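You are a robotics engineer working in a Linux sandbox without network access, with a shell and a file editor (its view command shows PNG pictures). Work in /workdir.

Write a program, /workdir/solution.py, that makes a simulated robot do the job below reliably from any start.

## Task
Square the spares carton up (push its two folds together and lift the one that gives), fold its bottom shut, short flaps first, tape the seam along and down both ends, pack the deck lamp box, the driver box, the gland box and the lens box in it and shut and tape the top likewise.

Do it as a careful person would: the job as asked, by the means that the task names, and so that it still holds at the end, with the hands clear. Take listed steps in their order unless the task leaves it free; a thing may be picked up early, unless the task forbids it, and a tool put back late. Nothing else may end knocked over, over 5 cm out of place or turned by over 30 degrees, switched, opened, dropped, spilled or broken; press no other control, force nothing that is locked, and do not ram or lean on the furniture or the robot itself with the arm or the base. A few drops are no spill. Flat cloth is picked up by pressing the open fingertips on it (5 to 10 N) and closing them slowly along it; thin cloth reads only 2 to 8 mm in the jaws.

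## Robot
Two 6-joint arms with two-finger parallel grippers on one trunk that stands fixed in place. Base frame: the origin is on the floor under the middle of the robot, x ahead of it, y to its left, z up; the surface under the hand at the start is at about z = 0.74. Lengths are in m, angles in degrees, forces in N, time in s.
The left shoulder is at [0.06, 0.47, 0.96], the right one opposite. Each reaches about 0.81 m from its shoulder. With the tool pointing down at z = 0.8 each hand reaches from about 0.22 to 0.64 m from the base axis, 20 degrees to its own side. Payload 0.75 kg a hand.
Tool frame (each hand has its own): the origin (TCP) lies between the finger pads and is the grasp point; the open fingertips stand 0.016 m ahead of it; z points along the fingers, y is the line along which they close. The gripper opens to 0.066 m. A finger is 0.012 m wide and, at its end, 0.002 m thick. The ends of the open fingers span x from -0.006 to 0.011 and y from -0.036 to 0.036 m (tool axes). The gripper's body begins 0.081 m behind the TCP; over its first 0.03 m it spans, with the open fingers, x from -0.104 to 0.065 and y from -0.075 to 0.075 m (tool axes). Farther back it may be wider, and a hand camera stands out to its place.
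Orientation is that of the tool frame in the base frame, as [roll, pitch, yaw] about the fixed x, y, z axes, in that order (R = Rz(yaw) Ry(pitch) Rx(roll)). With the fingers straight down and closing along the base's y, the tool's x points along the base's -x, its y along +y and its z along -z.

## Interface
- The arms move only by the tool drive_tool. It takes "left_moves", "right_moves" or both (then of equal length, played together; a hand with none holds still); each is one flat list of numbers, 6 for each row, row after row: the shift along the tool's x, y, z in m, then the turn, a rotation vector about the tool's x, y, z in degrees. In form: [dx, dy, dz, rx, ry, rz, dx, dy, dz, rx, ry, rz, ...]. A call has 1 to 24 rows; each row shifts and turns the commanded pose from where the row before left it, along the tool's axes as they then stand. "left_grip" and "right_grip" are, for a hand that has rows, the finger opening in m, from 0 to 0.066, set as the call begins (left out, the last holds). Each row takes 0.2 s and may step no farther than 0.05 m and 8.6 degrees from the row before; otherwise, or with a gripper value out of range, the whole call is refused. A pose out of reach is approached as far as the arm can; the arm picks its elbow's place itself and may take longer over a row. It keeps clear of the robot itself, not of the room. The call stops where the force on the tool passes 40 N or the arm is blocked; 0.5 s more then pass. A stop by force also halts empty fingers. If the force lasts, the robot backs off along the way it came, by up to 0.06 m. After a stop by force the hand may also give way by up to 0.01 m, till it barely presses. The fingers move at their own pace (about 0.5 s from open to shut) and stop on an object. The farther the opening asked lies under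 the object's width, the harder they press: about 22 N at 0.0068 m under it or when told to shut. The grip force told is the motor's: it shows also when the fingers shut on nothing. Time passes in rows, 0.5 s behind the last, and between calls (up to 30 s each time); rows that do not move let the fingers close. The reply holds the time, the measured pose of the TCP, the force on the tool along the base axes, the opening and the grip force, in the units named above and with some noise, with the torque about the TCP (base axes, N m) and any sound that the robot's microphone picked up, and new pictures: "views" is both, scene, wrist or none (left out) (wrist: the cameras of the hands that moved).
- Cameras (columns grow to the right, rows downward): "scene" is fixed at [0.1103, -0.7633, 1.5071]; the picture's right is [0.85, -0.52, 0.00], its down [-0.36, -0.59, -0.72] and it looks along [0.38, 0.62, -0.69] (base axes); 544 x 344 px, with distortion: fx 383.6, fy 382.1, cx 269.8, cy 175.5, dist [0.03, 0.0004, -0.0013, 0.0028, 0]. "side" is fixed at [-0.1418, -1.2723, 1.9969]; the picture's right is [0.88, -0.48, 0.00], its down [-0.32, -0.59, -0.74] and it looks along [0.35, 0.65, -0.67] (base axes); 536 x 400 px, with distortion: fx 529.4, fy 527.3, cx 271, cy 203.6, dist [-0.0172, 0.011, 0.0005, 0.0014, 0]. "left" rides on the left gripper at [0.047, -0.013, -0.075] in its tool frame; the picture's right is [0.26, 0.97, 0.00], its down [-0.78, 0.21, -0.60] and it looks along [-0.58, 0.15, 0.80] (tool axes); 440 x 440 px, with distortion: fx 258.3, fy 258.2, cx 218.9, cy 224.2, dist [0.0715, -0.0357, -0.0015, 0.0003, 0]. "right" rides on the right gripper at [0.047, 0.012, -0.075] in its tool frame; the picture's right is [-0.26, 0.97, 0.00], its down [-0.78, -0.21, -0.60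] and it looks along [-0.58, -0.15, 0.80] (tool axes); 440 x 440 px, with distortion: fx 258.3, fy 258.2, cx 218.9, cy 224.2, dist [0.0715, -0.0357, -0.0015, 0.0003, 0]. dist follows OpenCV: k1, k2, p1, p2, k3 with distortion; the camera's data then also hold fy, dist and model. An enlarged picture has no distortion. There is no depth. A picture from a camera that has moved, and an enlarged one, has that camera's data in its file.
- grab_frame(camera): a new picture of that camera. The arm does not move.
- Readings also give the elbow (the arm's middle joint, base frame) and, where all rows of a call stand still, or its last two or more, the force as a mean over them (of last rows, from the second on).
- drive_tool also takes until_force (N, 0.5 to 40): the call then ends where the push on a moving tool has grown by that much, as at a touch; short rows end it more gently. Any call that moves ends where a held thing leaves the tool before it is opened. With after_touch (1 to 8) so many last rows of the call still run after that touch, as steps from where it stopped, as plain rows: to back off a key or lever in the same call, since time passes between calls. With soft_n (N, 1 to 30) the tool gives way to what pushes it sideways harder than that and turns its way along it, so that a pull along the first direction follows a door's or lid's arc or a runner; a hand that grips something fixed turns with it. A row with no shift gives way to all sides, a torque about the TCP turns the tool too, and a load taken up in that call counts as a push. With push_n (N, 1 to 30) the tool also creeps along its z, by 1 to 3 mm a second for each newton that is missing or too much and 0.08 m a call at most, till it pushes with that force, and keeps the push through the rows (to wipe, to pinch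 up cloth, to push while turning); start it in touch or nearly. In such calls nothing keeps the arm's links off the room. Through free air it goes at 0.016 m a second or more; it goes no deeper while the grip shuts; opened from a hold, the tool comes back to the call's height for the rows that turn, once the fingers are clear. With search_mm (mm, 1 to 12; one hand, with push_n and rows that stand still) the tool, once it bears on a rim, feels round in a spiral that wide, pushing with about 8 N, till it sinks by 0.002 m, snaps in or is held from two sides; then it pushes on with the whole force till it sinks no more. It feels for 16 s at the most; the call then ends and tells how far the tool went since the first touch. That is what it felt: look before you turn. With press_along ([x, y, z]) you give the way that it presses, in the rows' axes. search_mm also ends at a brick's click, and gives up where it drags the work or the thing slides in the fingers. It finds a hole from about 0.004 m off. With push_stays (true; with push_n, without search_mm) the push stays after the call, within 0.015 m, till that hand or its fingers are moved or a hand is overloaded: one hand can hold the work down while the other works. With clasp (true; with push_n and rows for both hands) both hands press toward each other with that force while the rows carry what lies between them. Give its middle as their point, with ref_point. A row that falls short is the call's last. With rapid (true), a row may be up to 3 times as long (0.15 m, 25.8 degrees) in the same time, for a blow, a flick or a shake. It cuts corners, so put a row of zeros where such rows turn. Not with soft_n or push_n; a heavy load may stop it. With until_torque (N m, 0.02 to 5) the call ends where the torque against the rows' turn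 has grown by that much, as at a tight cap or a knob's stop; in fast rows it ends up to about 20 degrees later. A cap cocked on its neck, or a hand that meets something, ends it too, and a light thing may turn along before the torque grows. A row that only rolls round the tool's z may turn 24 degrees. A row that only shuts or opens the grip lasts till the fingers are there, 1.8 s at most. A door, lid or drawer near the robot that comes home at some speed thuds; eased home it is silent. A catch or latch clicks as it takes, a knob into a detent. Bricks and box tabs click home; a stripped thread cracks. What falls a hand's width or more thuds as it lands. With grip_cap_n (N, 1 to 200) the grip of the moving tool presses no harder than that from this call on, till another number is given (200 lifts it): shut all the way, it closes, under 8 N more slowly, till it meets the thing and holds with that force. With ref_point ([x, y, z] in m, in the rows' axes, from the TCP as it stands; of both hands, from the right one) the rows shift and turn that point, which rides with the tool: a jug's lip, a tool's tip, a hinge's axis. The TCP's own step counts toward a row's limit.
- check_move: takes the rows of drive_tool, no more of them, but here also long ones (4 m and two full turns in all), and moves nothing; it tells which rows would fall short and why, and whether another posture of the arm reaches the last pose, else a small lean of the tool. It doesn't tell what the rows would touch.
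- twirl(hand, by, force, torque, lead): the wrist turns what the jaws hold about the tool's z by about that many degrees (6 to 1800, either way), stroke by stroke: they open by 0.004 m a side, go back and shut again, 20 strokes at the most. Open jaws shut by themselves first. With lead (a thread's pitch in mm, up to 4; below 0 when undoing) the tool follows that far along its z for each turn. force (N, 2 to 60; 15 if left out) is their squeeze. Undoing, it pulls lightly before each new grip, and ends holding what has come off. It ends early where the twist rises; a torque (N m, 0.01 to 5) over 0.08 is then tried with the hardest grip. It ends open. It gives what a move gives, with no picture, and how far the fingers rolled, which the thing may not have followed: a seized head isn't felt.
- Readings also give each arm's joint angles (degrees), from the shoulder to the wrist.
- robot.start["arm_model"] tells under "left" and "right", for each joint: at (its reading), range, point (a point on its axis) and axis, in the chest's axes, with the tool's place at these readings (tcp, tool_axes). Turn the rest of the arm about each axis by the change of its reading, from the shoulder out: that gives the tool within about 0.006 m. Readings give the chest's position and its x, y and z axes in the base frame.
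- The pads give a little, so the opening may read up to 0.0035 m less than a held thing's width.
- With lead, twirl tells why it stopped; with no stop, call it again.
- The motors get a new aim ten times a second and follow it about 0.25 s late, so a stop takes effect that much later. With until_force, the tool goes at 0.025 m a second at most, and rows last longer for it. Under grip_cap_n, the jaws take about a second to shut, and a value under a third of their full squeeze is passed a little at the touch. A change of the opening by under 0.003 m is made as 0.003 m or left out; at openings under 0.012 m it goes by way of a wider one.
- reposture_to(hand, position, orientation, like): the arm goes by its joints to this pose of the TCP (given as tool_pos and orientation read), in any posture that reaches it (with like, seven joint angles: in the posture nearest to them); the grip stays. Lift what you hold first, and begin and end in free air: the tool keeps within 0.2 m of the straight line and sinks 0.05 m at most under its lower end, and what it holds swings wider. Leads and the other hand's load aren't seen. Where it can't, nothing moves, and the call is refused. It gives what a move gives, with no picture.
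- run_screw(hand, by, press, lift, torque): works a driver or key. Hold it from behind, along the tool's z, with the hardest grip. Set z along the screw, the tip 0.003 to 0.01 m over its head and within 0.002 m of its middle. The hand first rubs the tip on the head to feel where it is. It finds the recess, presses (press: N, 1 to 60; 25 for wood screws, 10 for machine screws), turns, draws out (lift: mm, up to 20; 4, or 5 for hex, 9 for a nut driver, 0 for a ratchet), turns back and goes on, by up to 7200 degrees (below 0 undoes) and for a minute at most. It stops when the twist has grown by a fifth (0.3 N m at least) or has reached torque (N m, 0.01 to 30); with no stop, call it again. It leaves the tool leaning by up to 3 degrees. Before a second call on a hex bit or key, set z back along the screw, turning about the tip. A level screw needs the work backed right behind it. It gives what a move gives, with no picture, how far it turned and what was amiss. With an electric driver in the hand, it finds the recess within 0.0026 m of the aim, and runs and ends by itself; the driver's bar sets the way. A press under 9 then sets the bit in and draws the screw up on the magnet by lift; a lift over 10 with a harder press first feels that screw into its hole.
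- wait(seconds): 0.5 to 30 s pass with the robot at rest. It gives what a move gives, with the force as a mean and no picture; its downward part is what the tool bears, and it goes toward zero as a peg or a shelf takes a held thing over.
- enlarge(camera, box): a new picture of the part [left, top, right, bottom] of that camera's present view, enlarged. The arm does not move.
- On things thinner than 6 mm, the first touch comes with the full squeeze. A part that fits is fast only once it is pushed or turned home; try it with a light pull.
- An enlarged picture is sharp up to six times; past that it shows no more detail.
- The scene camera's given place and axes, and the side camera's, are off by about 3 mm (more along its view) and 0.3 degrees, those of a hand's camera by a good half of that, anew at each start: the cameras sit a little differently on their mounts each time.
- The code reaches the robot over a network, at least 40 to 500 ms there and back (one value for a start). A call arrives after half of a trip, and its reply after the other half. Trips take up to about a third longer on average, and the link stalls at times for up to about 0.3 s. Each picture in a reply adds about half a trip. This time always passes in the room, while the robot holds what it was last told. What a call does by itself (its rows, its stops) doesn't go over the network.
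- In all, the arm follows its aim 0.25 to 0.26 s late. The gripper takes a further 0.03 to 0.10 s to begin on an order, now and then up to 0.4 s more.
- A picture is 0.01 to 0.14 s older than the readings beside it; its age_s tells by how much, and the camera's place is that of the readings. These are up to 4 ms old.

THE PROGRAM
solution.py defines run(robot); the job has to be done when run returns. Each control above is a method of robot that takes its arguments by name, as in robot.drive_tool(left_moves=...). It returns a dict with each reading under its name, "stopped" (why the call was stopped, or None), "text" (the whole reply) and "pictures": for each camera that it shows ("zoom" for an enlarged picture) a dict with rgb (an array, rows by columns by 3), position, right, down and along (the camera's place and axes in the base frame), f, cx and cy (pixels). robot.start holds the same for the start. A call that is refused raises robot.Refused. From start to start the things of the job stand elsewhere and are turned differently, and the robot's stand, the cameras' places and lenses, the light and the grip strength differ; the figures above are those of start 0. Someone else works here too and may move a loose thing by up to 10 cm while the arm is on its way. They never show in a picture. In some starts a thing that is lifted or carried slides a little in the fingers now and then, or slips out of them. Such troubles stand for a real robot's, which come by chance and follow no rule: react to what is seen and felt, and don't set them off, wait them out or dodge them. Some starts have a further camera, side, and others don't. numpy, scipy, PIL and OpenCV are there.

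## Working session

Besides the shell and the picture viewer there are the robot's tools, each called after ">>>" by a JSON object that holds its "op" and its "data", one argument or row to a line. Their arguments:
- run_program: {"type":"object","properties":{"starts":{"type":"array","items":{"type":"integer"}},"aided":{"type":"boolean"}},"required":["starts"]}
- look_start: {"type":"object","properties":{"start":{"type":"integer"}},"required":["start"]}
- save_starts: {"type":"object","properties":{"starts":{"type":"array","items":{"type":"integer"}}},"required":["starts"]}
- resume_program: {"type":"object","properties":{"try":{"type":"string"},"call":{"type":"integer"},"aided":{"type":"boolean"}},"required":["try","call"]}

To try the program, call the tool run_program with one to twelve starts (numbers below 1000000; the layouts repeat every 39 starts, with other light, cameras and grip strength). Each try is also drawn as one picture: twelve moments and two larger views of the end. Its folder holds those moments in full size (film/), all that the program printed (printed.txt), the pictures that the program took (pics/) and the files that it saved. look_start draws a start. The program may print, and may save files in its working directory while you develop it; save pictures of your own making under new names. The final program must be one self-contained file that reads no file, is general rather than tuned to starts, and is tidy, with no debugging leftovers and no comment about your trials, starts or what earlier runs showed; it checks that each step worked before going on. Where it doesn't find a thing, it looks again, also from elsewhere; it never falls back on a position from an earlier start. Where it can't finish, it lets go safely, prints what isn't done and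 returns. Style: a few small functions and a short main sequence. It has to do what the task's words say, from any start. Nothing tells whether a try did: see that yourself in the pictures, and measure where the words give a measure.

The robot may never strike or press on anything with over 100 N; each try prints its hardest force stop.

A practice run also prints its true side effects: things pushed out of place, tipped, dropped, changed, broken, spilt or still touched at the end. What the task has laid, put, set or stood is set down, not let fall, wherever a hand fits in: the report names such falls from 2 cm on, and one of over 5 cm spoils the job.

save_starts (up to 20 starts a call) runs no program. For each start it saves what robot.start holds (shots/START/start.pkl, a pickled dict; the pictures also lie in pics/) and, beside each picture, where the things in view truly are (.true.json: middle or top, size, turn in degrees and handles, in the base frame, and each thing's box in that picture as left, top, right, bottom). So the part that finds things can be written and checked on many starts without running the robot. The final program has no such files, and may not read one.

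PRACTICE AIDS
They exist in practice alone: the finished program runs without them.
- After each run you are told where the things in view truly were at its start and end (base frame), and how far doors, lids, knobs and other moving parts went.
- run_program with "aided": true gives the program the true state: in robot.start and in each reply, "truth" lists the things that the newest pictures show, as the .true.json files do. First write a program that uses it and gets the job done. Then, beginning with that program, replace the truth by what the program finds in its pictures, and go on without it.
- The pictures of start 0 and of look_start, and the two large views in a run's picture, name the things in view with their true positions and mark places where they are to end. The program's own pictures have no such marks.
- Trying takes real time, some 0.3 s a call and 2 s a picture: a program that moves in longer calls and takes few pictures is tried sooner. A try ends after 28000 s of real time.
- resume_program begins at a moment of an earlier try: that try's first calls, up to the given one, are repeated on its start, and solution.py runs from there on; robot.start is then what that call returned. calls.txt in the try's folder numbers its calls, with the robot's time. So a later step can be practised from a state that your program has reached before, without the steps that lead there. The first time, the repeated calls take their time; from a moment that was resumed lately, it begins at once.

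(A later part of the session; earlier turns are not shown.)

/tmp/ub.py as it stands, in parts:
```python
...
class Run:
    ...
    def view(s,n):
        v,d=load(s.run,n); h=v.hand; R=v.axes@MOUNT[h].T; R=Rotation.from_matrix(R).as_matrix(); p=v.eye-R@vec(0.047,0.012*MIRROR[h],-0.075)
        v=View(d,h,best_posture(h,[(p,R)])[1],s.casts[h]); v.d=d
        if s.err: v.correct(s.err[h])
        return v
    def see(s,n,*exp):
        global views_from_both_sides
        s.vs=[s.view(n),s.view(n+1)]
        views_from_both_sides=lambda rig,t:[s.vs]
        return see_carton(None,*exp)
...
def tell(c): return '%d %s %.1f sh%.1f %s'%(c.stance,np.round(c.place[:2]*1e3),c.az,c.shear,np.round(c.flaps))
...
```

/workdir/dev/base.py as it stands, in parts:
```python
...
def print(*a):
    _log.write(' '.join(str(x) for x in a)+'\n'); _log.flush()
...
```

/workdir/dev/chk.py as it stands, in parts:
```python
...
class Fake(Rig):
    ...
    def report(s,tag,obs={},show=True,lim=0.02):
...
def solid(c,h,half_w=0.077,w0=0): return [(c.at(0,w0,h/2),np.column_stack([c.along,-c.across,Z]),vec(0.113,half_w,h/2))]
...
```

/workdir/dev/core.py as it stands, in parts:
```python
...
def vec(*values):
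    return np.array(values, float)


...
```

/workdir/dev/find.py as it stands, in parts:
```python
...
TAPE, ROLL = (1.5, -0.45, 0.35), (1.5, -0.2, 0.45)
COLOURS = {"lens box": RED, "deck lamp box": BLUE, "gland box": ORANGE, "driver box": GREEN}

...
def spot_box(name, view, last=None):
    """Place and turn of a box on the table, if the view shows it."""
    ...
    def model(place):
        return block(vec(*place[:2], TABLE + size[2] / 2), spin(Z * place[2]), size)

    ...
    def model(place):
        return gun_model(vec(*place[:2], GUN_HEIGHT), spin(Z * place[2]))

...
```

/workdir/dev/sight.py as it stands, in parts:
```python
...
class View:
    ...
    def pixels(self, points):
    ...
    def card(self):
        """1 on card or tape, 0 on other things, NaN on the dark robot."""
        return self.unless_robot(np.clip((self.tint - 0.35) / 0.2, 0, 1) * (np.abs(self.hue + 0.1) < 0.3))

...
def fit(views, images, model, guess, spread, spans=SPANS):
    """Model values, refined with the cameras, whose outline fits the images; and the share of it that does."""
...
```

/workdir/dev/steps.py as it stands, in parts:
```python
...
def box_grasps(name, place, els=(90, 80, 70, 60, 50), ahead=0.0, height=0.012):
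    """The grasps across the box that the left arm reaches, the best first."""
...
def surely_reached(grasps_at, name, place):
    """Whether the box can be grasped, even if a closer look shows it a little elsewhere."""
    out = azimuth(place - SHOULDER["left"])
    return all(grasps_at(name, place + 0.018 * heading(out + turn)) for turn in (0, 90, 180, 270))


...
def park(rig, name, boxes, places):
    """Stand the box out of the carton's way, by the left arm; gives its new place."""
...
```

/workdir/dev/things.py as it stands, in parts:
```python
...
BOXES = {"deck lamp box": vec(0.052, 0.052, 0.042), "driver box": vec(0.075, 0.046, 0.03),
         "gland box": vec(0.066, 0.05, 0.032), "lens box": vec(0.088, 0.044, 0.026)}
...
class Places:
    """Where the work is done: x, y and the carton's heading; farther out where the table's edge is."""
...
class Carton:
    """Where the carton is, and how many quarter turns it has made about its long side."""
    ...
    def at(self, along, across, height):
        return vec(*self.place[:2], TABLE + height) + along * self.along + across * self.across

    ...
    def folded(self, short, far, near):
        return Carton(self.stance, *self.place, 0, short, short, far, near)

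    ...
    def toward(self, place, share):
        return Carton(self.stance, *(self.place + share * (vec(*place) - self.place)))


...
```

```bash
cd /workdir; cat runs/093_start1050/printed.txt | cut -c1-250; ls runs/093_start1050 runs/093_start1050/film; grep -n -i -E "stopp|left the tool|force" runs/093_start1050/calls.txt | cut -c1-220 | tail -20; python3 /tmp/ua.py 093_start1050 "[n for n in N if 360<n<560]" 6 0.5
```

```text
Done: squaring the carton up.
Done: shutting its bottom.
Done: taping its bottom.
Broke off: a move was cut short (stopped in row 6 (left hand): the held thing left the tool; the commanded pose is now the measured one).
Broke off: a move was cut short (stopped in row 10 (left hand): the force on the tool passed its limit at 41 N (the readings are from after the stop); the commanded pose is now the measured one).
Broke off: a move was cut short (stopped in row 10 (left hand): the force on the tool passed its limit at 43 N (the readings are from after the stop); the commanded pose is now the measured one).
Broke off: a move was cut short (stopped in row 10 (left hand): the force on the tool passed its limit at 42 N (the readings are from after the stop); the commanded pose is now the measured one).
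Broke off: a move was cut short (stopped in row 7 (left hand): the force on the tool passed its limit at 41 N (the readings are from after the stop); the commanded pose is now the measured one).
Broke off: the gland box doesn't go down in the carton.
Gave up: the carton wasn't found. Not done: packing the boxes, shutting its top, taping its top.
runs/093_start1050:
calls.txt
film
film.png
pics
printed.txt
solution.py

runs/093_start1050/film:
00_0s.png
01_42s.png
02_65s.png
03_100s.png
04_146s.png
05_185s.png
06_266s.png
07_342s.png
08_476s.png
09_652s.png
10_726s.png
11_825s.png
[368, 369, 372, 374, 388, 389, 392, 394, 407, 408, 411, 413, 415, 417, 427, 429, 431, 434, 444, 446, 448, 450, 461, 463, 471, 473, 475, 477, 479, 481, 483, 485, 488, 490, 493, 495, 510, 511, 520, 521, 524, 526, 543, 544, 546, 547, 549, 550]
```

View /workdir/pics/t.png

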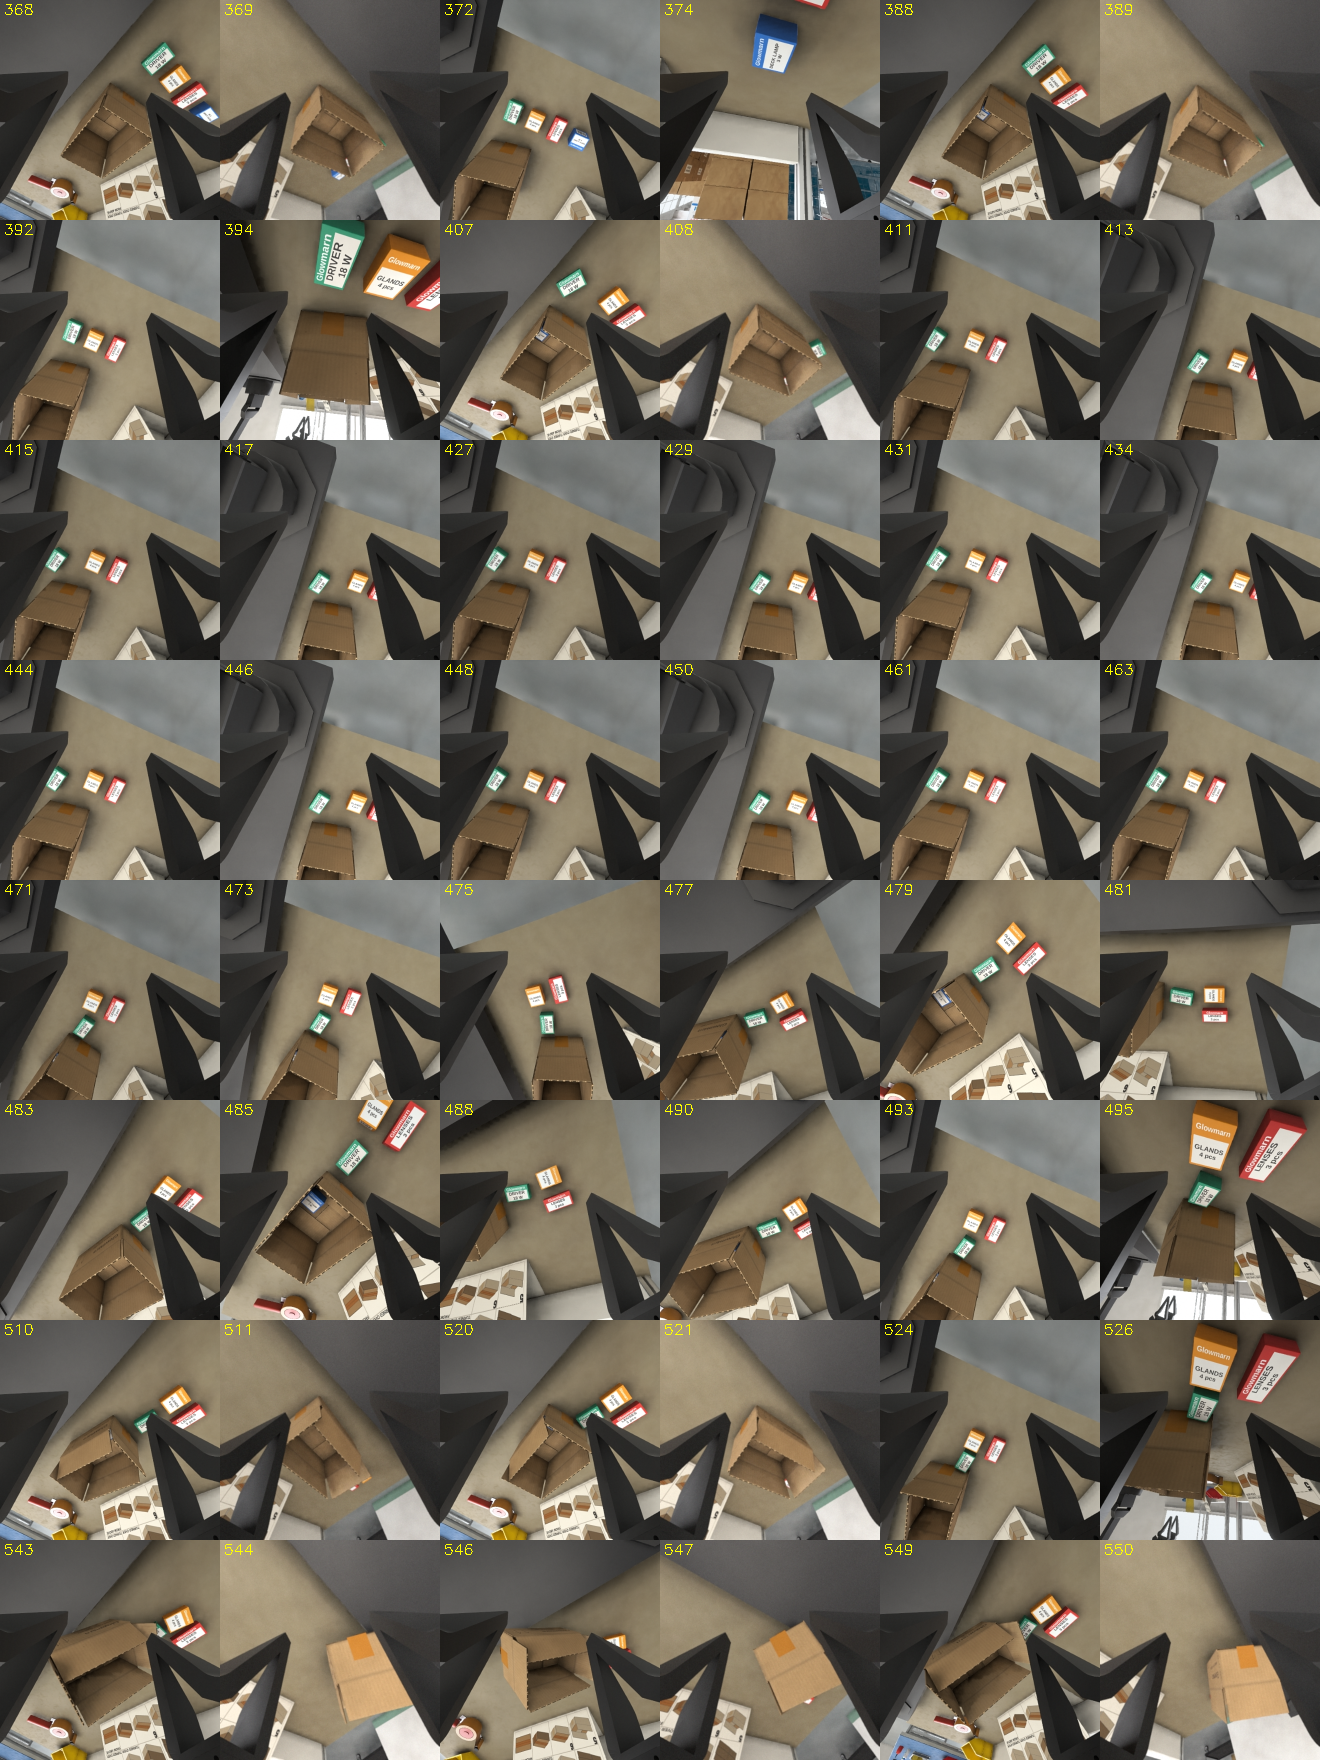

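```bash
cd /workdir; sed -n 395,480p runs/093_start1050/calls.txt | cut -c1-200; cat > /tmp/u5.py <<'E'
exec(open('/tmp/ub.py').read())
r=Run('093_start1050')
for n in (392,411,413,415,417,427,431,444,461,463,471,473):
    v=r.view(n); print(n,[(k[:4],None if (p:=spot_box(k,v)) is None else p.round(3)) for k in list(BOXES)[1:]])
print(tell(r.see(407,Carton(3,.335,.035,100))))
print(r.err)
E
python3 /tmp/u5.py
```

```text
395 671.4 s grab_frame
396 672.9 s drive_tool
397 673.0 s grab_frame
398 674.8 s drive_tool
399 674.8 s grab_frame
400 678.1 s drive_tool
401 680.6 s drive_tool
402 681.8 s drive_tool
403 682.9 s drive_tool
404 685.5 s drive_tool
405 688.0 s drive_tool
406 689.5 s reposture_to
407 691.0 s reposture_to
408 692.6 s drive_tool
409 692.6 s grab_frame
410 693.5 s drive_tool
411 693.6 s grab_frame
412 697.3 s drive_tool
413 701.8 s drive_tool
414 703.2 s drive_tool
415 703.9 s drive_tool
416 704.9 s drive_tool
417 708.1 s drive_tool
418 709.6 s drive_tool
419 709.7 s grab_frame
420 711.1 s drive_tool
421 711.1 s grab_frame
422 712.8 s drive_tool
423 712.9 s grab_frame
424 715.8 s drive_tool
425 715.9 s grab_frame
426 717.6 s drive_tool
427 717.6 s grab_frame
428 719.6 s reposture_to
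429 719.7 s grab_frame
430 722.0 s drive_tool
431 722.0 s grab_frame
432 723.9 s drive_tool
433 724.0 s grab_frame
434 726.1 s drive_tool
435 726.1 s grab_frame
436 727.6 s drive_tool
437 727.7 s grab_frame
438 728.6 s drive_tool
439 730.2 s drive_tool
440 730.2 s grab_frame
441 732.6 s drive_tool
442 732.7 s grab_frame
443 734.6 s drive_tool
444 736.0 s drive_tool
445 737.7 s drive_tool
446 741.1 s drive_tool
447 743.2 s drive_tool
448 744.4 s drive_tool
449 747.0 s drive_tool
450 749.5 s drive_tool
451 752.5 s reposture_to
452 754.3 s drive_tool
453 755.7 s drive_tool
454 756.8 s drive_tool
455 758.3 s reposture_to
456 760.3 s drive_tool
457 760.3 s grab_frame
458 760.4 s grab_frame
459 763.8 s drive_tool
460 765.2 s drive_tool
461 766.7 s drive_tool
462 768.9 s drive_tool
463 770.4 s drive_tool
464 771.6 s drive_tool
465 774.3 s drive_tool
466 774.3 s grab_frame
467 774.4 s grab_frame
468 777.1 s drive_tool
469 779.1 s drive_tool
470 779.2 s grab_frame
471 781.1 s drive_tool
472 781.2 s grab_frame
473 783.4 s drive_tool
474 784.8 s drive_tool
475 786.5 s drive_tool
476 789.9 s drive_tool
477 791.9 s drive_tool
478 795.8 s drive_tool
479 797.0 s drive_tool
480 800.0 s drive_tool
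cal [ 0.339 -0.163 24.526] 12 [ 0.928  0.012  0.187 -2.812 -0.62   2.808 -0.001 -0.     0.003  0.     0.001 -0.002] [ 0.505 -0.539  0.077 -1.41   0.945 -0.28   0.001  0.    -0.003  0.     0.001  0.001]
392 [('driv', array([ 0.286,  0.282, 89.666])), ('glan', array([ 0.366,  0.284, 88.324])), ('lens', array([ 0.446,  0.286, 88.853]))]
411 [('driv', None), ('glan', array([ 0.366,  0.284, 88.548])), ('lens', array([ 0.446,  0.286, 88.779]))]
413 [('driv', array([ 0.24 ,  0.233, 73.969])), ('glan', array([ 0.366,  0.284, 89.154])), ('lens', None)]
415 [('driv', None), ('glan', array([ 0.367,  0.283, 88.707])), ('lens', array([ 0.446,  0.285, 88.984]))]
417 [('driv', array([ 0.24 ,  0.233, 73.883])), ('glan', array([ 0.366,  0.284, 89.042])), ('lens', None)]
427 [('driv', None), ('glan', array([ 0.366,  0.283, 88.311])), ('lens', array([ 0.446,  0.285, 88.811]))]
431 [('driv', None), ('glan', array([ 0.366,  0.283, 88.555])), ('lens', array([ 0.446,  0.286, 88.783]))]
444 [('driv', None), ('glan', array([ 0.366,  0.283, 88.268])), ('lens', array([ 0.446,  0.285, 88.95 ]))]
461 [('driv', array([ 0.248,  0.233, 77.901])), ('glan', array([ 0.366,  0.283, 88.053])), ('lens', array([ 0.446,  0.286, 88.794]))]
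463 [('driv', array([ 0.248,  0.233, 77.648])), ('glan', array([ 0.366,  0.284, 88.203])), ('lens', array([ 0.446,  0.286, 88.968]))]
471 [('driv', array([ 0.374,  0.173, 75.894])), ('glan', array([ 0.366,  0.283, 88.074])), ('lens', array([ 0.446,  0.286, 88.781]))]
473 [('driv', array([ 0.373,  0.173, 76.144])), ('glan', array([ 0.366,  0.284, 88.866])), ('lens', array([ 0.445,  0.285, 89.091]))]
3 [332.  38.] 97.7 sh1.8 [-1.  3. -0.  2.]
{'left': array([ 0.928,  0.012,  0.187, -2.812, -0.62 ,  2.808, -0.001, -0.   ,  0.003,  0.   ,  0.001, -0.002]), 'right': array([ 0.505, -0.539,  0.077, -1.41 ,  0.945, -0.28 ,  0.001,  0.   , -0.003,  0.   ,  0.001,  0.001])}
```

```bash
cd /workdir/dev; cat chk.py; cat /tmp/c6.py
```

```text
import sys
for f in ('core','sight','survey','things','find','steps','job','body'): exec(open('/workdir/dev/%s.py'%f).read())
sys.path.insert(0,'/workdir/dev'); from lay import things
from scipy.spatial import cKDTree
np.set_printoptions(precision=3,suppress=True,linewidth=170)
class R0:
    class Refused(Exception): pass
_HP={}
def hp(w):
    w=round(w,3)
    if w not in _HP: _HP[w]=hand_points(w,0.012)
    return _HP[w]
def ring(c,r,h):
    return np.array([[c[0]+r*cos(a),c[1]+r*sin(a),z] for a in range(0,360,20) for z in (-h,0,h)])
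GUNP=np.vstack([ring((0.034,0.0095),0.053,0.027),ring((0.1415,-0.05),0.011,0.027),box_points((-0.1535,-0.024,-0.029,-0.007,-0.017,0.017),0.015),box_points((0.08,0.14,-0.05,-0.02,-0.027,0.027),0.015)])
def capsule(a,b,r):
    d=unit(b-a); e=unit(np.cross(d,vec(0.3,0.2,0.9))); f=np.cross(d,e)
    return np.array([a+(b-a)*s+r*(e*cos(k)+f*sin(k)) for s in np.linspace(0,1,14) for k in range(0,360,45)])
def boxdist(P,c,R,half):
    d=np.abs((P-c)@R)-half
    return (np.linalg.norm(np.maximum(d,0),axis=1)+np.minimum(d.max(1),0)).min()
class Fake(Rig):
    def __init__(s):
        s.robot=R0; s.arms={}; s.w={h:OPEN for h in HANDS}; s.S=[]; s.gun=None; s.t=0; s.obs={}; s.k=0; s.notes=[]
        for h in HANDS:
            a=Arm.__new__(Arm); a.hand=h; a.load=NO_LOAD; a.casts=[]; a.taken_from=None; a.errors=np.zeros(12); a.way=np.zeros(6); a.sure=True
            a.q=best_posture(h,[HOME[h]])[1]; a.sent=a.command(HOME[h],a.q); s.arms[h]=a
        s.heard='rip'; s.reading={'stopped':None,'text':'','right_gripper_force':27}
    def at(s,h): return s.goal(h)
    def force(s,h): return np.zeros(3)
    def width(s,h): return s.w[h]
    def rec(s,q=None):
        qq={h:s.arms[h].q.copy() for h in HANDS}; qq.update(q or {})
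        s.S.append((qq,dict(s.w),s.gun if s.arms['right'].load[0] else None,s.k))
    def rows_to(s,c): s.rec(); return super().rows_to(c)
    def move(s,**k):
        s.k+=1; s.w.update(k.get('grips') or {}); return super().move(**k)
    def strain(s,h): return vec(max(0.752+0.016-s.goal(h)[0][2],0)/0.004,0)
    def call(s,name,**k):
        if name=='drive_tool': s.t+=0.8+0.2*max(len(v) for n,v in k.items() if 'moves' in n)/6
        if name=='wait': s.t+=k['seconds']
        if name=='reposture_to':
            h=k['hand']; q=np.delete(k['like'],2); q0=s.arms[h].q; s.k+=1; s.t+=3; s.notes.append('jump %s k%d %s'%(h[0],s.k,(q-q0).round()))
            for x in np.linspace(q0,q,int(np.abs(q-q0).max()/6)+2): s.rec({h:x})
        return s.reading
    def report(s,tag,obs={},show=True,lim=0.02):
        res={}
        def put(n,v,k):
            if n not in res or v<res[n][0]: res[n]=(v,k)
        for q,w,gun,k in s.S:
            PP={}
            for h in HANDS:
                e,wr,p,_,_,R=chain(h,q[h]); H=hp(w[h]); body=H[:,2]<-0.03
                parts={h[0].upper()+'tip':H[~body]@R.T+p,h[0].upper()+'hand':H[body]@R.T+p,h[0].upper()+'arm':np.vstack([capsule(e,wr,0.04),capsule((e+SHOULDER[h])/2,e,0.04)])}
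                if h=='right' and gun is not None: parts['gun']=((GUNP-gun[0])@gun[1])@R.T+p
                PP[h]=parts
                put(h[0]+' joint',min((q[h]-JOINT_LOW).min(),(JOINT_HIGH-q[h]).min())/1000,k); put(h[0]+' reach',REACH-norm(wr-SHOULDER[h]),k)
                for n,pts in parts.items():
                    put(n+'-table',pts[:,2].min()-TABLE,k)
                    put(n+'-platform',boxdist(pts,vec(-0.12,0,0.79),np.eye(3),vec(0.3,0.65,0.04)),k)
                    for on,bs in obs.items():
                        for b in bs: put(n+'-'+on,boxdist(pts,*b),k)
            for ln,lp in PP['left'].items():
                tr=cKDTree(lp)
                for rn,rp in PP['right'].items(): put(ln+'/'+rn,tr.query(rp)[0].min(),k)
        o=['%s %.0f@%d'%(n,v*1e3,k) for n,(v,k) in res.items() if v<lim]
        if show: print('%-10s t%.0f'%(tag,s.t),'; '.join(o),*s.notes)
        s.S=[]; s.k=0; s.t=0; s.notes=[]; return res
def leaflet(x=0.465,y=-0.242,yaw=-7.3):
    R=spin(Z*yaw)@spin(Y*30); return [(vec(x,y,TABLE)+R@vec(0.02,0,0.15),R,vec(0.02,0.21,0.15))]
def static(b,h,poses,gun=None):
    m,q=best_posture(h,poses)
    if m==-360: return False
    b.gun=gun; b.arms['right'].load=(0.43,np.zeros(3)) if gun else NO_LOAD
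    for p in poses: q=nearest_posture(h,p,q); b.rec({h:q})
    return m
def solid(c,h,half_w=0.077,w0=0): return [(c.at(0,w0,h/2),np.column_stack([c.along,-c.across,Z]),vec(0.113,half_w,h/2))]
def shell(c,lo,hi,ends=True):
    R=np.column_stack([c.along,-c.across,Z]); m=(lo+hi)/2; hh=(hi-lo)/2
    return [(c.at(0,s*0.086,m),R,vec(0.113,0.012,hh)) for s in (1,-1)]+[(c.at(s*0.122,0,m),R,vec(0.012,0.076,hh)) for s in (1,-1) if ends]
PARKED=[(vec(0.4,0.285,0.761),np.eye(3),vec(0.15,0.044,0.021))]
HELD=[(vec(-0.048,-0.018,-0.008),aim(0,105,180))]
def see_held_gun(rig,c):
    rig.travel(left=[nearest_viewing_pose('left',rig.at("right")[0]-0.04*Z,c.az+180,35,0.45)]); rig.gun=HELD[0]; return rig.gun
def close_in(rig,hand,place,spot,grasp_at,lift):
    g=grasp_at(place)
    if not g: raise Failed('no grasp')
    g=g[0]
    rig.travel(**{hand:[hover(g),up(g,0.05),g,up(g,lift)]}); rig.move(**{hand:[up(g,0.05),g]},step=0.025,grips={hand:OPEN}); return g
def take_box(rig,name,place,grasp_at,lift):
    g=close_in(rig,'left',place,None,partial(grasp_at,name),lift); rig.w['left']=BOXES[name][1]; rig.move(left=up(g,lift)); return g
def take_gun(rig,place,homes=None):
    g=close_in(rig,'right',place,None,lambda p:[on_gun(p)],0.15); rig.w['right']=0.022; rig.gun=GUN_GRASP; rig.arms['right'].taken_from=g; rig.arms['right'].load=(0.43,np.zeros(3)); rig.move(right=lifted(g))
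def watch(b,c): b.travel(**{h:[nearest_viewing_pose(h,c.at(0,0,0.1),58*MIRROR[h],50,0.43)] for h in HANDS}); b.w={h:OPEN for h in HANDS}
def log(*a): pass
Roller.place=lambda s:(max(s.row[0]-0.008,-0.126),max(s.row[1],0.005) if abs(s.row[0])<0.11 and abs(s.row[2])<20 else s.row[1])
_go=Roller.go
def _go2(s,*r,**k):
    if s.row[0]>0.105 and s.row[2]>70 and s.row[1]<0:
        s.rig.gun=(s.rig.gun[0],spin(Z*15)@HELD[0][1]); s.rig.w['right']=0.022+(0.005 if s.row[0]<0.095 else 0)
    _go(s,*r,**k); return s.row[0]>-0.118
Roller.go=_go2
_hf=hold_flaps
def hold_flaps(r,c):
    try: _hf(r,c)
    except Failed: pass
def off_seam(v,c,p): return 0.0
Fake.look=lambda s,c:None
def watch_tape(b,c):
    P={'left':nearest_viewing_pose('left',c.at(0,0,c.rim),c.az-180,45,0.44),'right':nearest_viewing_pose('right',c.at(0,0,c.rim),c.az-10,45,0.44)}
    for h,p in P.items():
        d=c.at(0,0,c.rim)-(p[0]+p[1]@vec(0.047,0.012*MIRROR[h],-0.075)); b.notes.append('%s az%+.0f el%.0f d%.2f'%(h,wrap(azimuth(d)-c.az,180),np.degrees(np.arcsin(-unit(d)[2])),norm(d)))
    b.travel(**{h:[p] for h,p in P.items()})
def mm(v): return str(np.round(np.array(v)*1e3).astype(int).tolist()).replace(" ","")
exec(open('/workdir/dev/chk.py').read())
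src=open('/workdir/dev/steps.py').read()
a=src.index('def tumble'); b_=src.index('def slide')
base=src[a:b_].replace('aim(c.az if turn else min(c.az, 105), slope + steeper)','aim(c.az, slope + steeper)')
for tw,sl in ((10,58),):
  
  print('== twist',tw,'slope',sl)
  for e in (0.17,0.3):
    for st in (1,3):
      for d in ((-0.04,-0.03,-15),(-0.04,0.04,12),(0.045,0.03,15),(0.045,-0.03,15),(0.04,0.04,-15)):
        P=Places(e); c=Carton(st,*P.taping+d); b=Fake(); watch(b,c); b.S=[]; b.notes=[]; b.k=0
        try: tumble(b,c,P.taping,0)
        except Failed as x: print('FAILED',x)
        b.S=[s for s in b.S if s[3]>1]
        r=b.report('',{**({'leaf':leaflet()} if e<0.19 else {})},show=False)
        o={k:round(v[0]*1e3) for k,v in r.items() if v[0]<0.012}
        if o: print(e,st,d,o)
```

```bash
cd /workdir; python3 - <<'E'
import cv2,numpy as np
a=[cv2.imread('runs/093_start1050/film/%s.png'%n) for n in ('09_652s','10_726s','11_825s')]
print([x.shape for x in a])
cv2.imwrite('pics/t.png',np.hstack(a))
E
```

```text
[(400, 640, 3), (400, 640, 3), (400, 640, 3)]
```

View /workdir/pics/t.png

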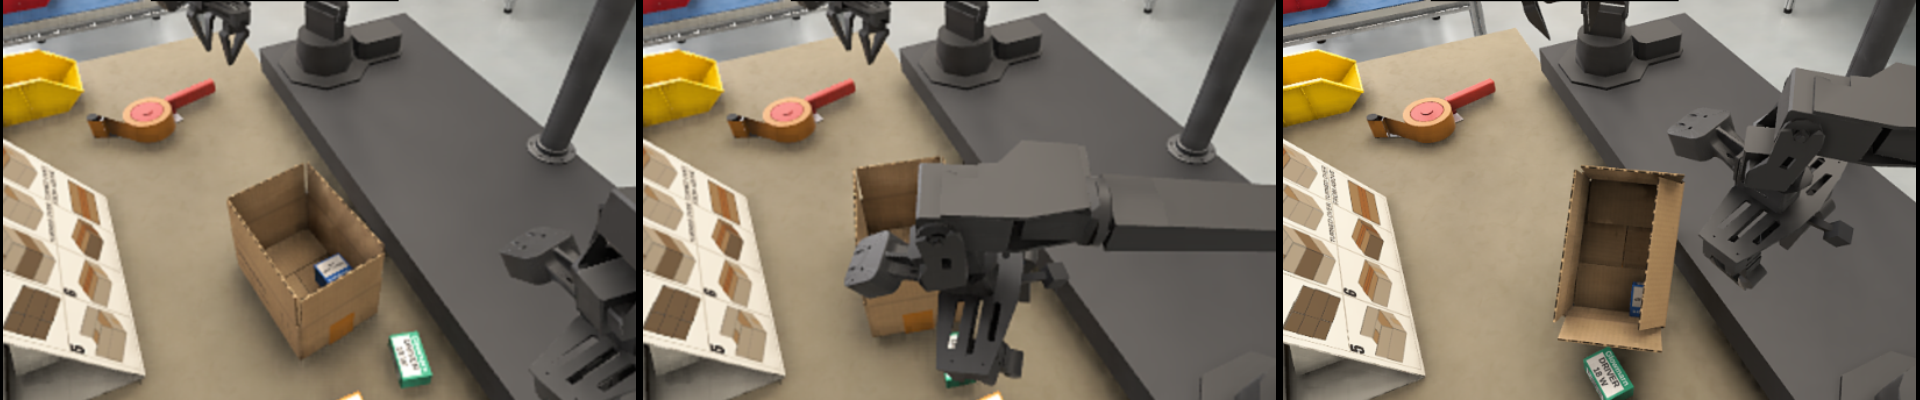

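```bash
cd /workdir/dev; cat > /tmp/c15.py <<'E'
exec(open('/workdir/dev/chk.py').read())
P=Places(0.17)
for cp in ((0.332,0.038,98),P.taping):
  c=Carton(3,*cp)
  for pl in ((0.24,0.233,74),(0.248,0.233,78),(0.374,0.173,76)):
    pl=vec(*pl); n='driver box'
    print(pl,surely_reached(packing_grasps,n,pl),surely_reached(box_grasps,n,pl),[ (g[1][:,2].round(2)) for g in box_grasps(n,pl)][:2])
    b=Fake()
    try: park(b,n,{n:pl,'gland box':vec(.366,.284,90),'lens box':vec(.446,.286,90)},P)
    except Failed as x: print('F',x)
    b.report('park',{'carton':solid(c,0.18)})
E
python3 /tmp/c15.py
```

```text
[ 0.24   0.233 74.   ] False False []
park       t12 Ltip-table 17@2; Ltip-carton -15@3; Lhand-carton -37@2
[ 0.248  0.233 78.   ] False False []
park       t12 Ltip-table 17@2; Ltip-carton -19@2; Lhand-carton -33@2
[ 0.374  0.173 76.   ] True True [array([-0., -0., -1.]), array([ 0.,  0., -1.])]
park       t12 Ltip-table 12@2; Ltip-carton -4@3; Lhand-carton -54@2
[ 0.24   0.233 74.   ] False False []
park       t12 Ltip-table 17@2
[ 0.248  0.233 78.   ] False False []
park       t12 Ltip-table 17@2
[ 0.374  0.173 76.   ] True True [array([-0., -0., -1.]), array([ 0.,  0., -1.])]
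park       t12 Ltip-table 12@2
```

```bash
cd /workdir; cat runs/093_start1052/printed.txt | cut -c1-200;  python3 /tmp/ua.py 093_start1052 "[n for n in N if 630<n<660]" 4 1.0
```

```text
Done: squaring the carton up.
Done: shutting its bottom.
Done: taping its bottom.
Done: packing the boxes.
Done: shutting its top.
Gave up: the carton couldn't be slid into place. Not done: taping its top.
[646, 649, 650, 652, 653]
```

View /workdir/pics/t.png

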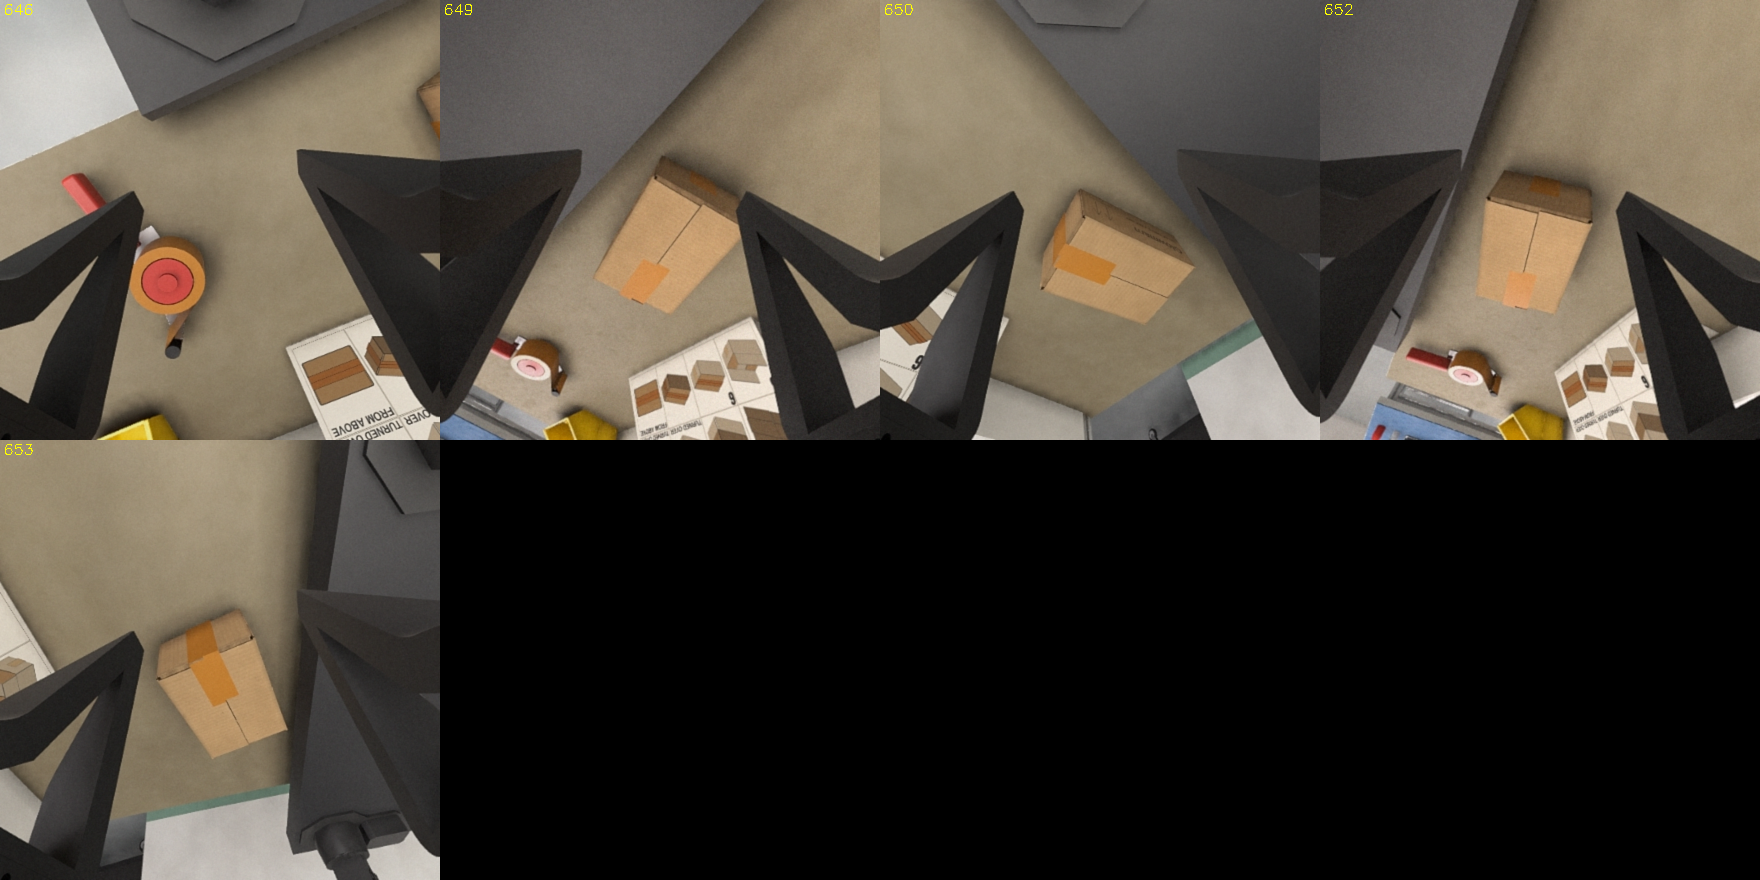

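```bash
cd /workdir; python3 /tmp/ua.py 093_start1052 "[n for n in N if 570<n<640]" 4 1.0; awk '$1>=515 && $1<=600' runs/093_start1052/calls.txt | awk '{printf "%s %s %s; ",$1,$2,substr($4,1,5)}'; ls runs/093_start1052/film
```

```text
[571, 586, 591, 599, 601, 611]
515 999.5 drive; 516 1002.4 drive; 517 1004.4 drive; 518 1007.4 repos; 519 1009.4 repos; 520 1011.1 repos; 521 1013.3 wait; 522 1015.2 repos; 523 1017.4 drive; 524 1017.6 grab_; 525 1020.4 repos; 526 1022.6 wait; 527 1024.8 repos; 528 1025.9 drive; 529 1026.1 grab_; 530 1030.9 drive; 531 1031.8 drive; 532 1032.8 drive; 533 1033.8 drive; 534 1037.3 drive; 535 1038.7 drive; 536 1038.9 grab_; 537 1040.0 drive; 538 1040.2 grab_; 539 1043.0 drive; 540 1044.3 drive; 541 1045.2 drive; 542 1046.2 drive; 543 1047.2 drive; 544 1052.9 drive; 545 1058.4 drive; 546 1059.6 drive; 547 1060.5 drive; 548 1060.8 grab_; 549 1062.0 drive; 550 1063.1 drive; 551 1065.2 drive; 552 1068.5 drive; 553 1070.4 drive; 554 1071.4 drive; 555 1074.4 drive; 556 1076.9 drive; 557 1082.5 drive; 558 1088.0 drive; 559 1089.2 drive; 560 1090.2 drive; 561 1091.2 drive; 562 1092.1 drive; 563 1093.0 drive; 564 1094.0 drive; 565 1094.9 drive; 566 1100.4 drive; 567 1102.0 drive; 568 1107.5 drive; 569 1110.9 drive; 570 1112.8 repos; 571 1114.3 repos; 572 1116.4 repos; 573 1118.1 drive; 574 1122.1 drive; 575 1123.0 drive; 576 1125.5 drive; 577 1127.3 drive; 578 1128.9 drive; 579 1134.0 drive; 580 1134.3 grab_; 581 1138.0 drive; 582 1139.7 drive; 583 1140.0 grab_; 584 1140.3 grab_; 585 1143.0 drive; 586 1143.2 grab_; 587 1143.6 grab_; 588 1145.8 drive; 589 1147.5 drive; 590 1148.9 drive; 591 1151.3 drive; 592 1153.1 drive; 593 1154.7 drive; 594 1157.1 drive; 595 1158.8 drive; 596 1159.0 grab_; 597 1159.4 grab_; 598 1162.6 drive; 599 1164.3 drive; 600 1165.7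 drive; 00_0s.png
01_41s.png
02_95s.png
03_139s.png
04_194s.png
05_297s.png
06_419s.png
07_644s.png
08_755s.png
09_882s.png
10_1088s.png
11_1246s.png
```

View /workdir/pics/t.png

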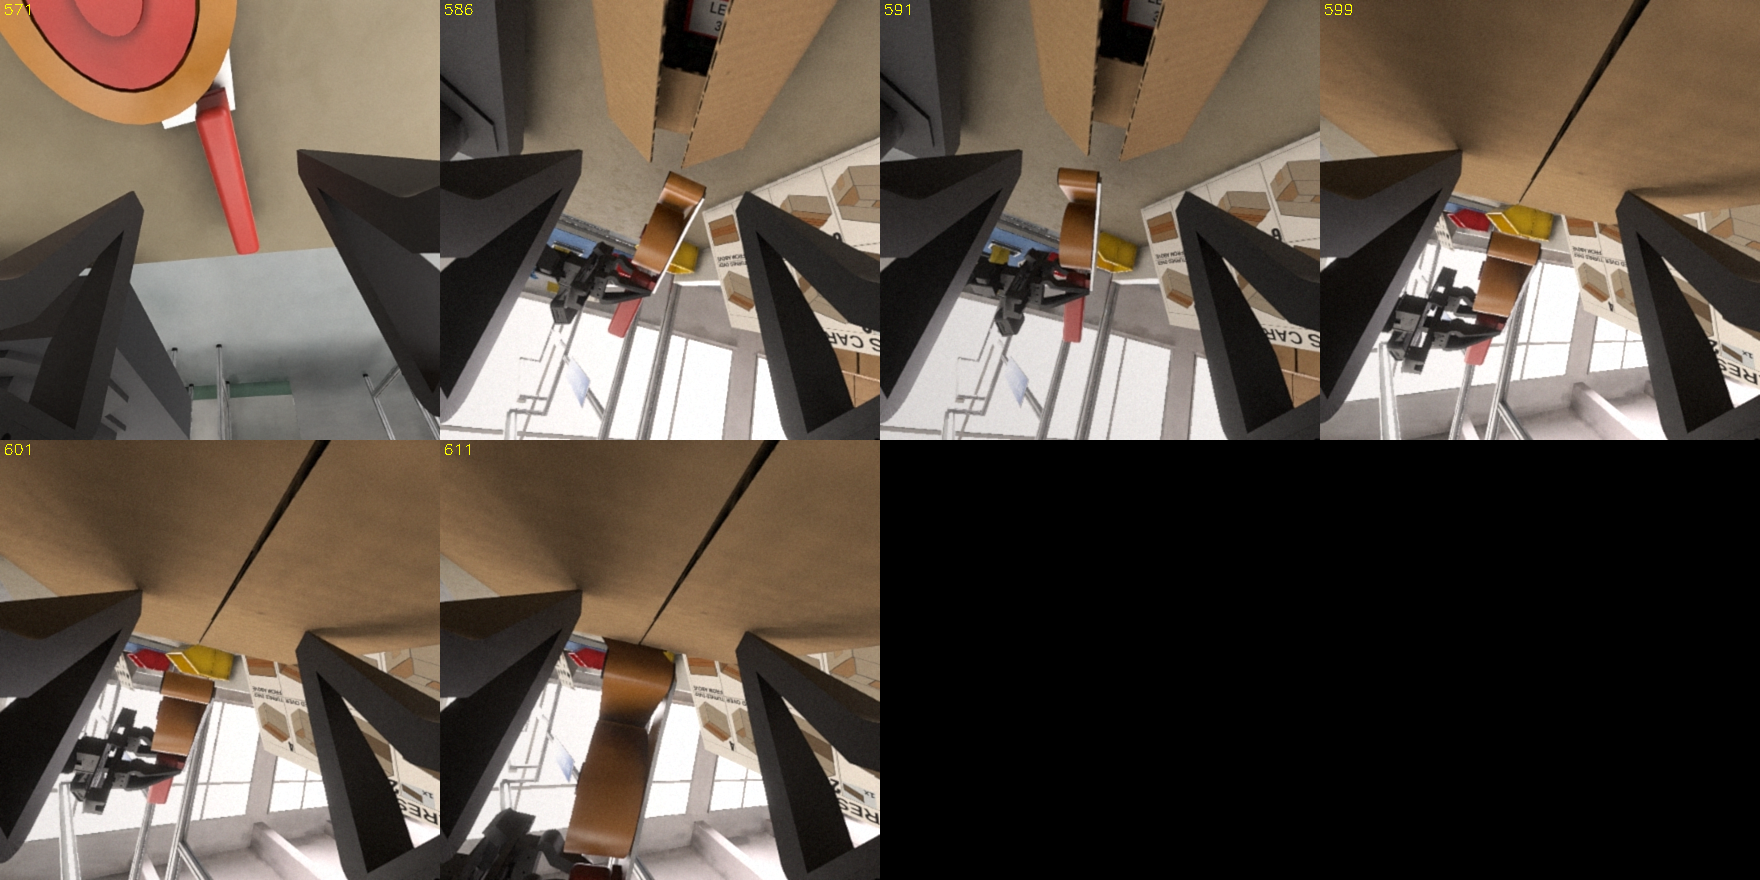

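```bash
cd /workdir; cat > /tmp/u6.py <<'E'
exec(open('/tmp/ub.py').read())
r=Run('093_start1052'); print([n for n in r.N if 480<n<575])
N=[n for n in r.N if 480<n<655 and n+1 in r.N]
for n in N:
    for e in ([(88,0,0),(88,0,50),(88,50,50),(88,90,90),(0,0,0)],):
        try: print(n,tell(r.see(n,*[Carton(3,.315,-.146,113).folded(*x) for x in e])))
        except Failed: print(n,'none')
c=r.see(649,Carton(3,.315,-.146,113).folded(88,90,90))
ims=[]
for n in (649,650,652,653):
    v=r.view(n); fit([v],[v.card()],lambda p:c.folded(88,90,90).toward(p,1).model(),c.place,vec(.003,.003,1))
    c2=c
    P=np.array([[c2.at(a,b,c2.rim+0.002) for a in np.arange(-0.14,0.14,0.0006)] for b in np.arange(-0.1,0.1,0.0006)])
    u,w=v.pixels(P); ims.append(cv2.remap(np.ascontiguousarray(v.d['rgb'][:,:,::-1]),u.astype('f4'),w.astype('f4'),cv2.INTER_CUBIC))
f=cv2.imread('runs/093_start1052/film/10_1088s.png'); f=cv2.resize(f,None,fx=1.5,fy=1.5)
a=np.vstack([np.hstack(ims[:2]),np.hstack(ims[2:])]); f=np.pad(f,((0,a.shape[0]-f.shape[0]),(0,0),(0,0)))
cv2.imwrite('pics/t.png',np.hstack([a,f]))
E
python3 /tmp/u6.py
```

```text
[486, 487, 491, 499, 500, 515, 516, 539, 540, 566, 567, 569, 571]
486 none
499 3 [ 319. -146.] 112.6 sh2.1 [3. 6. 0. 2.]
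515 3 [ 321. -152.] 112.2 sh1.7 [88. 88. -2.  1.]
539 3 [ 327. -150.] 112.1 sh2.4 [88. 88. -0. 54.]
566 3 [ 327. -150.] 112.6 sh2.2 [88. 88. 53. 55.]
649 3 [ 333. -119.] 104.6 sh2.6 [88. 88. 82. 80.]
652 3 [ 331. -121.] 104.5 sh1.9 [88. 88. 90. 90.]
```

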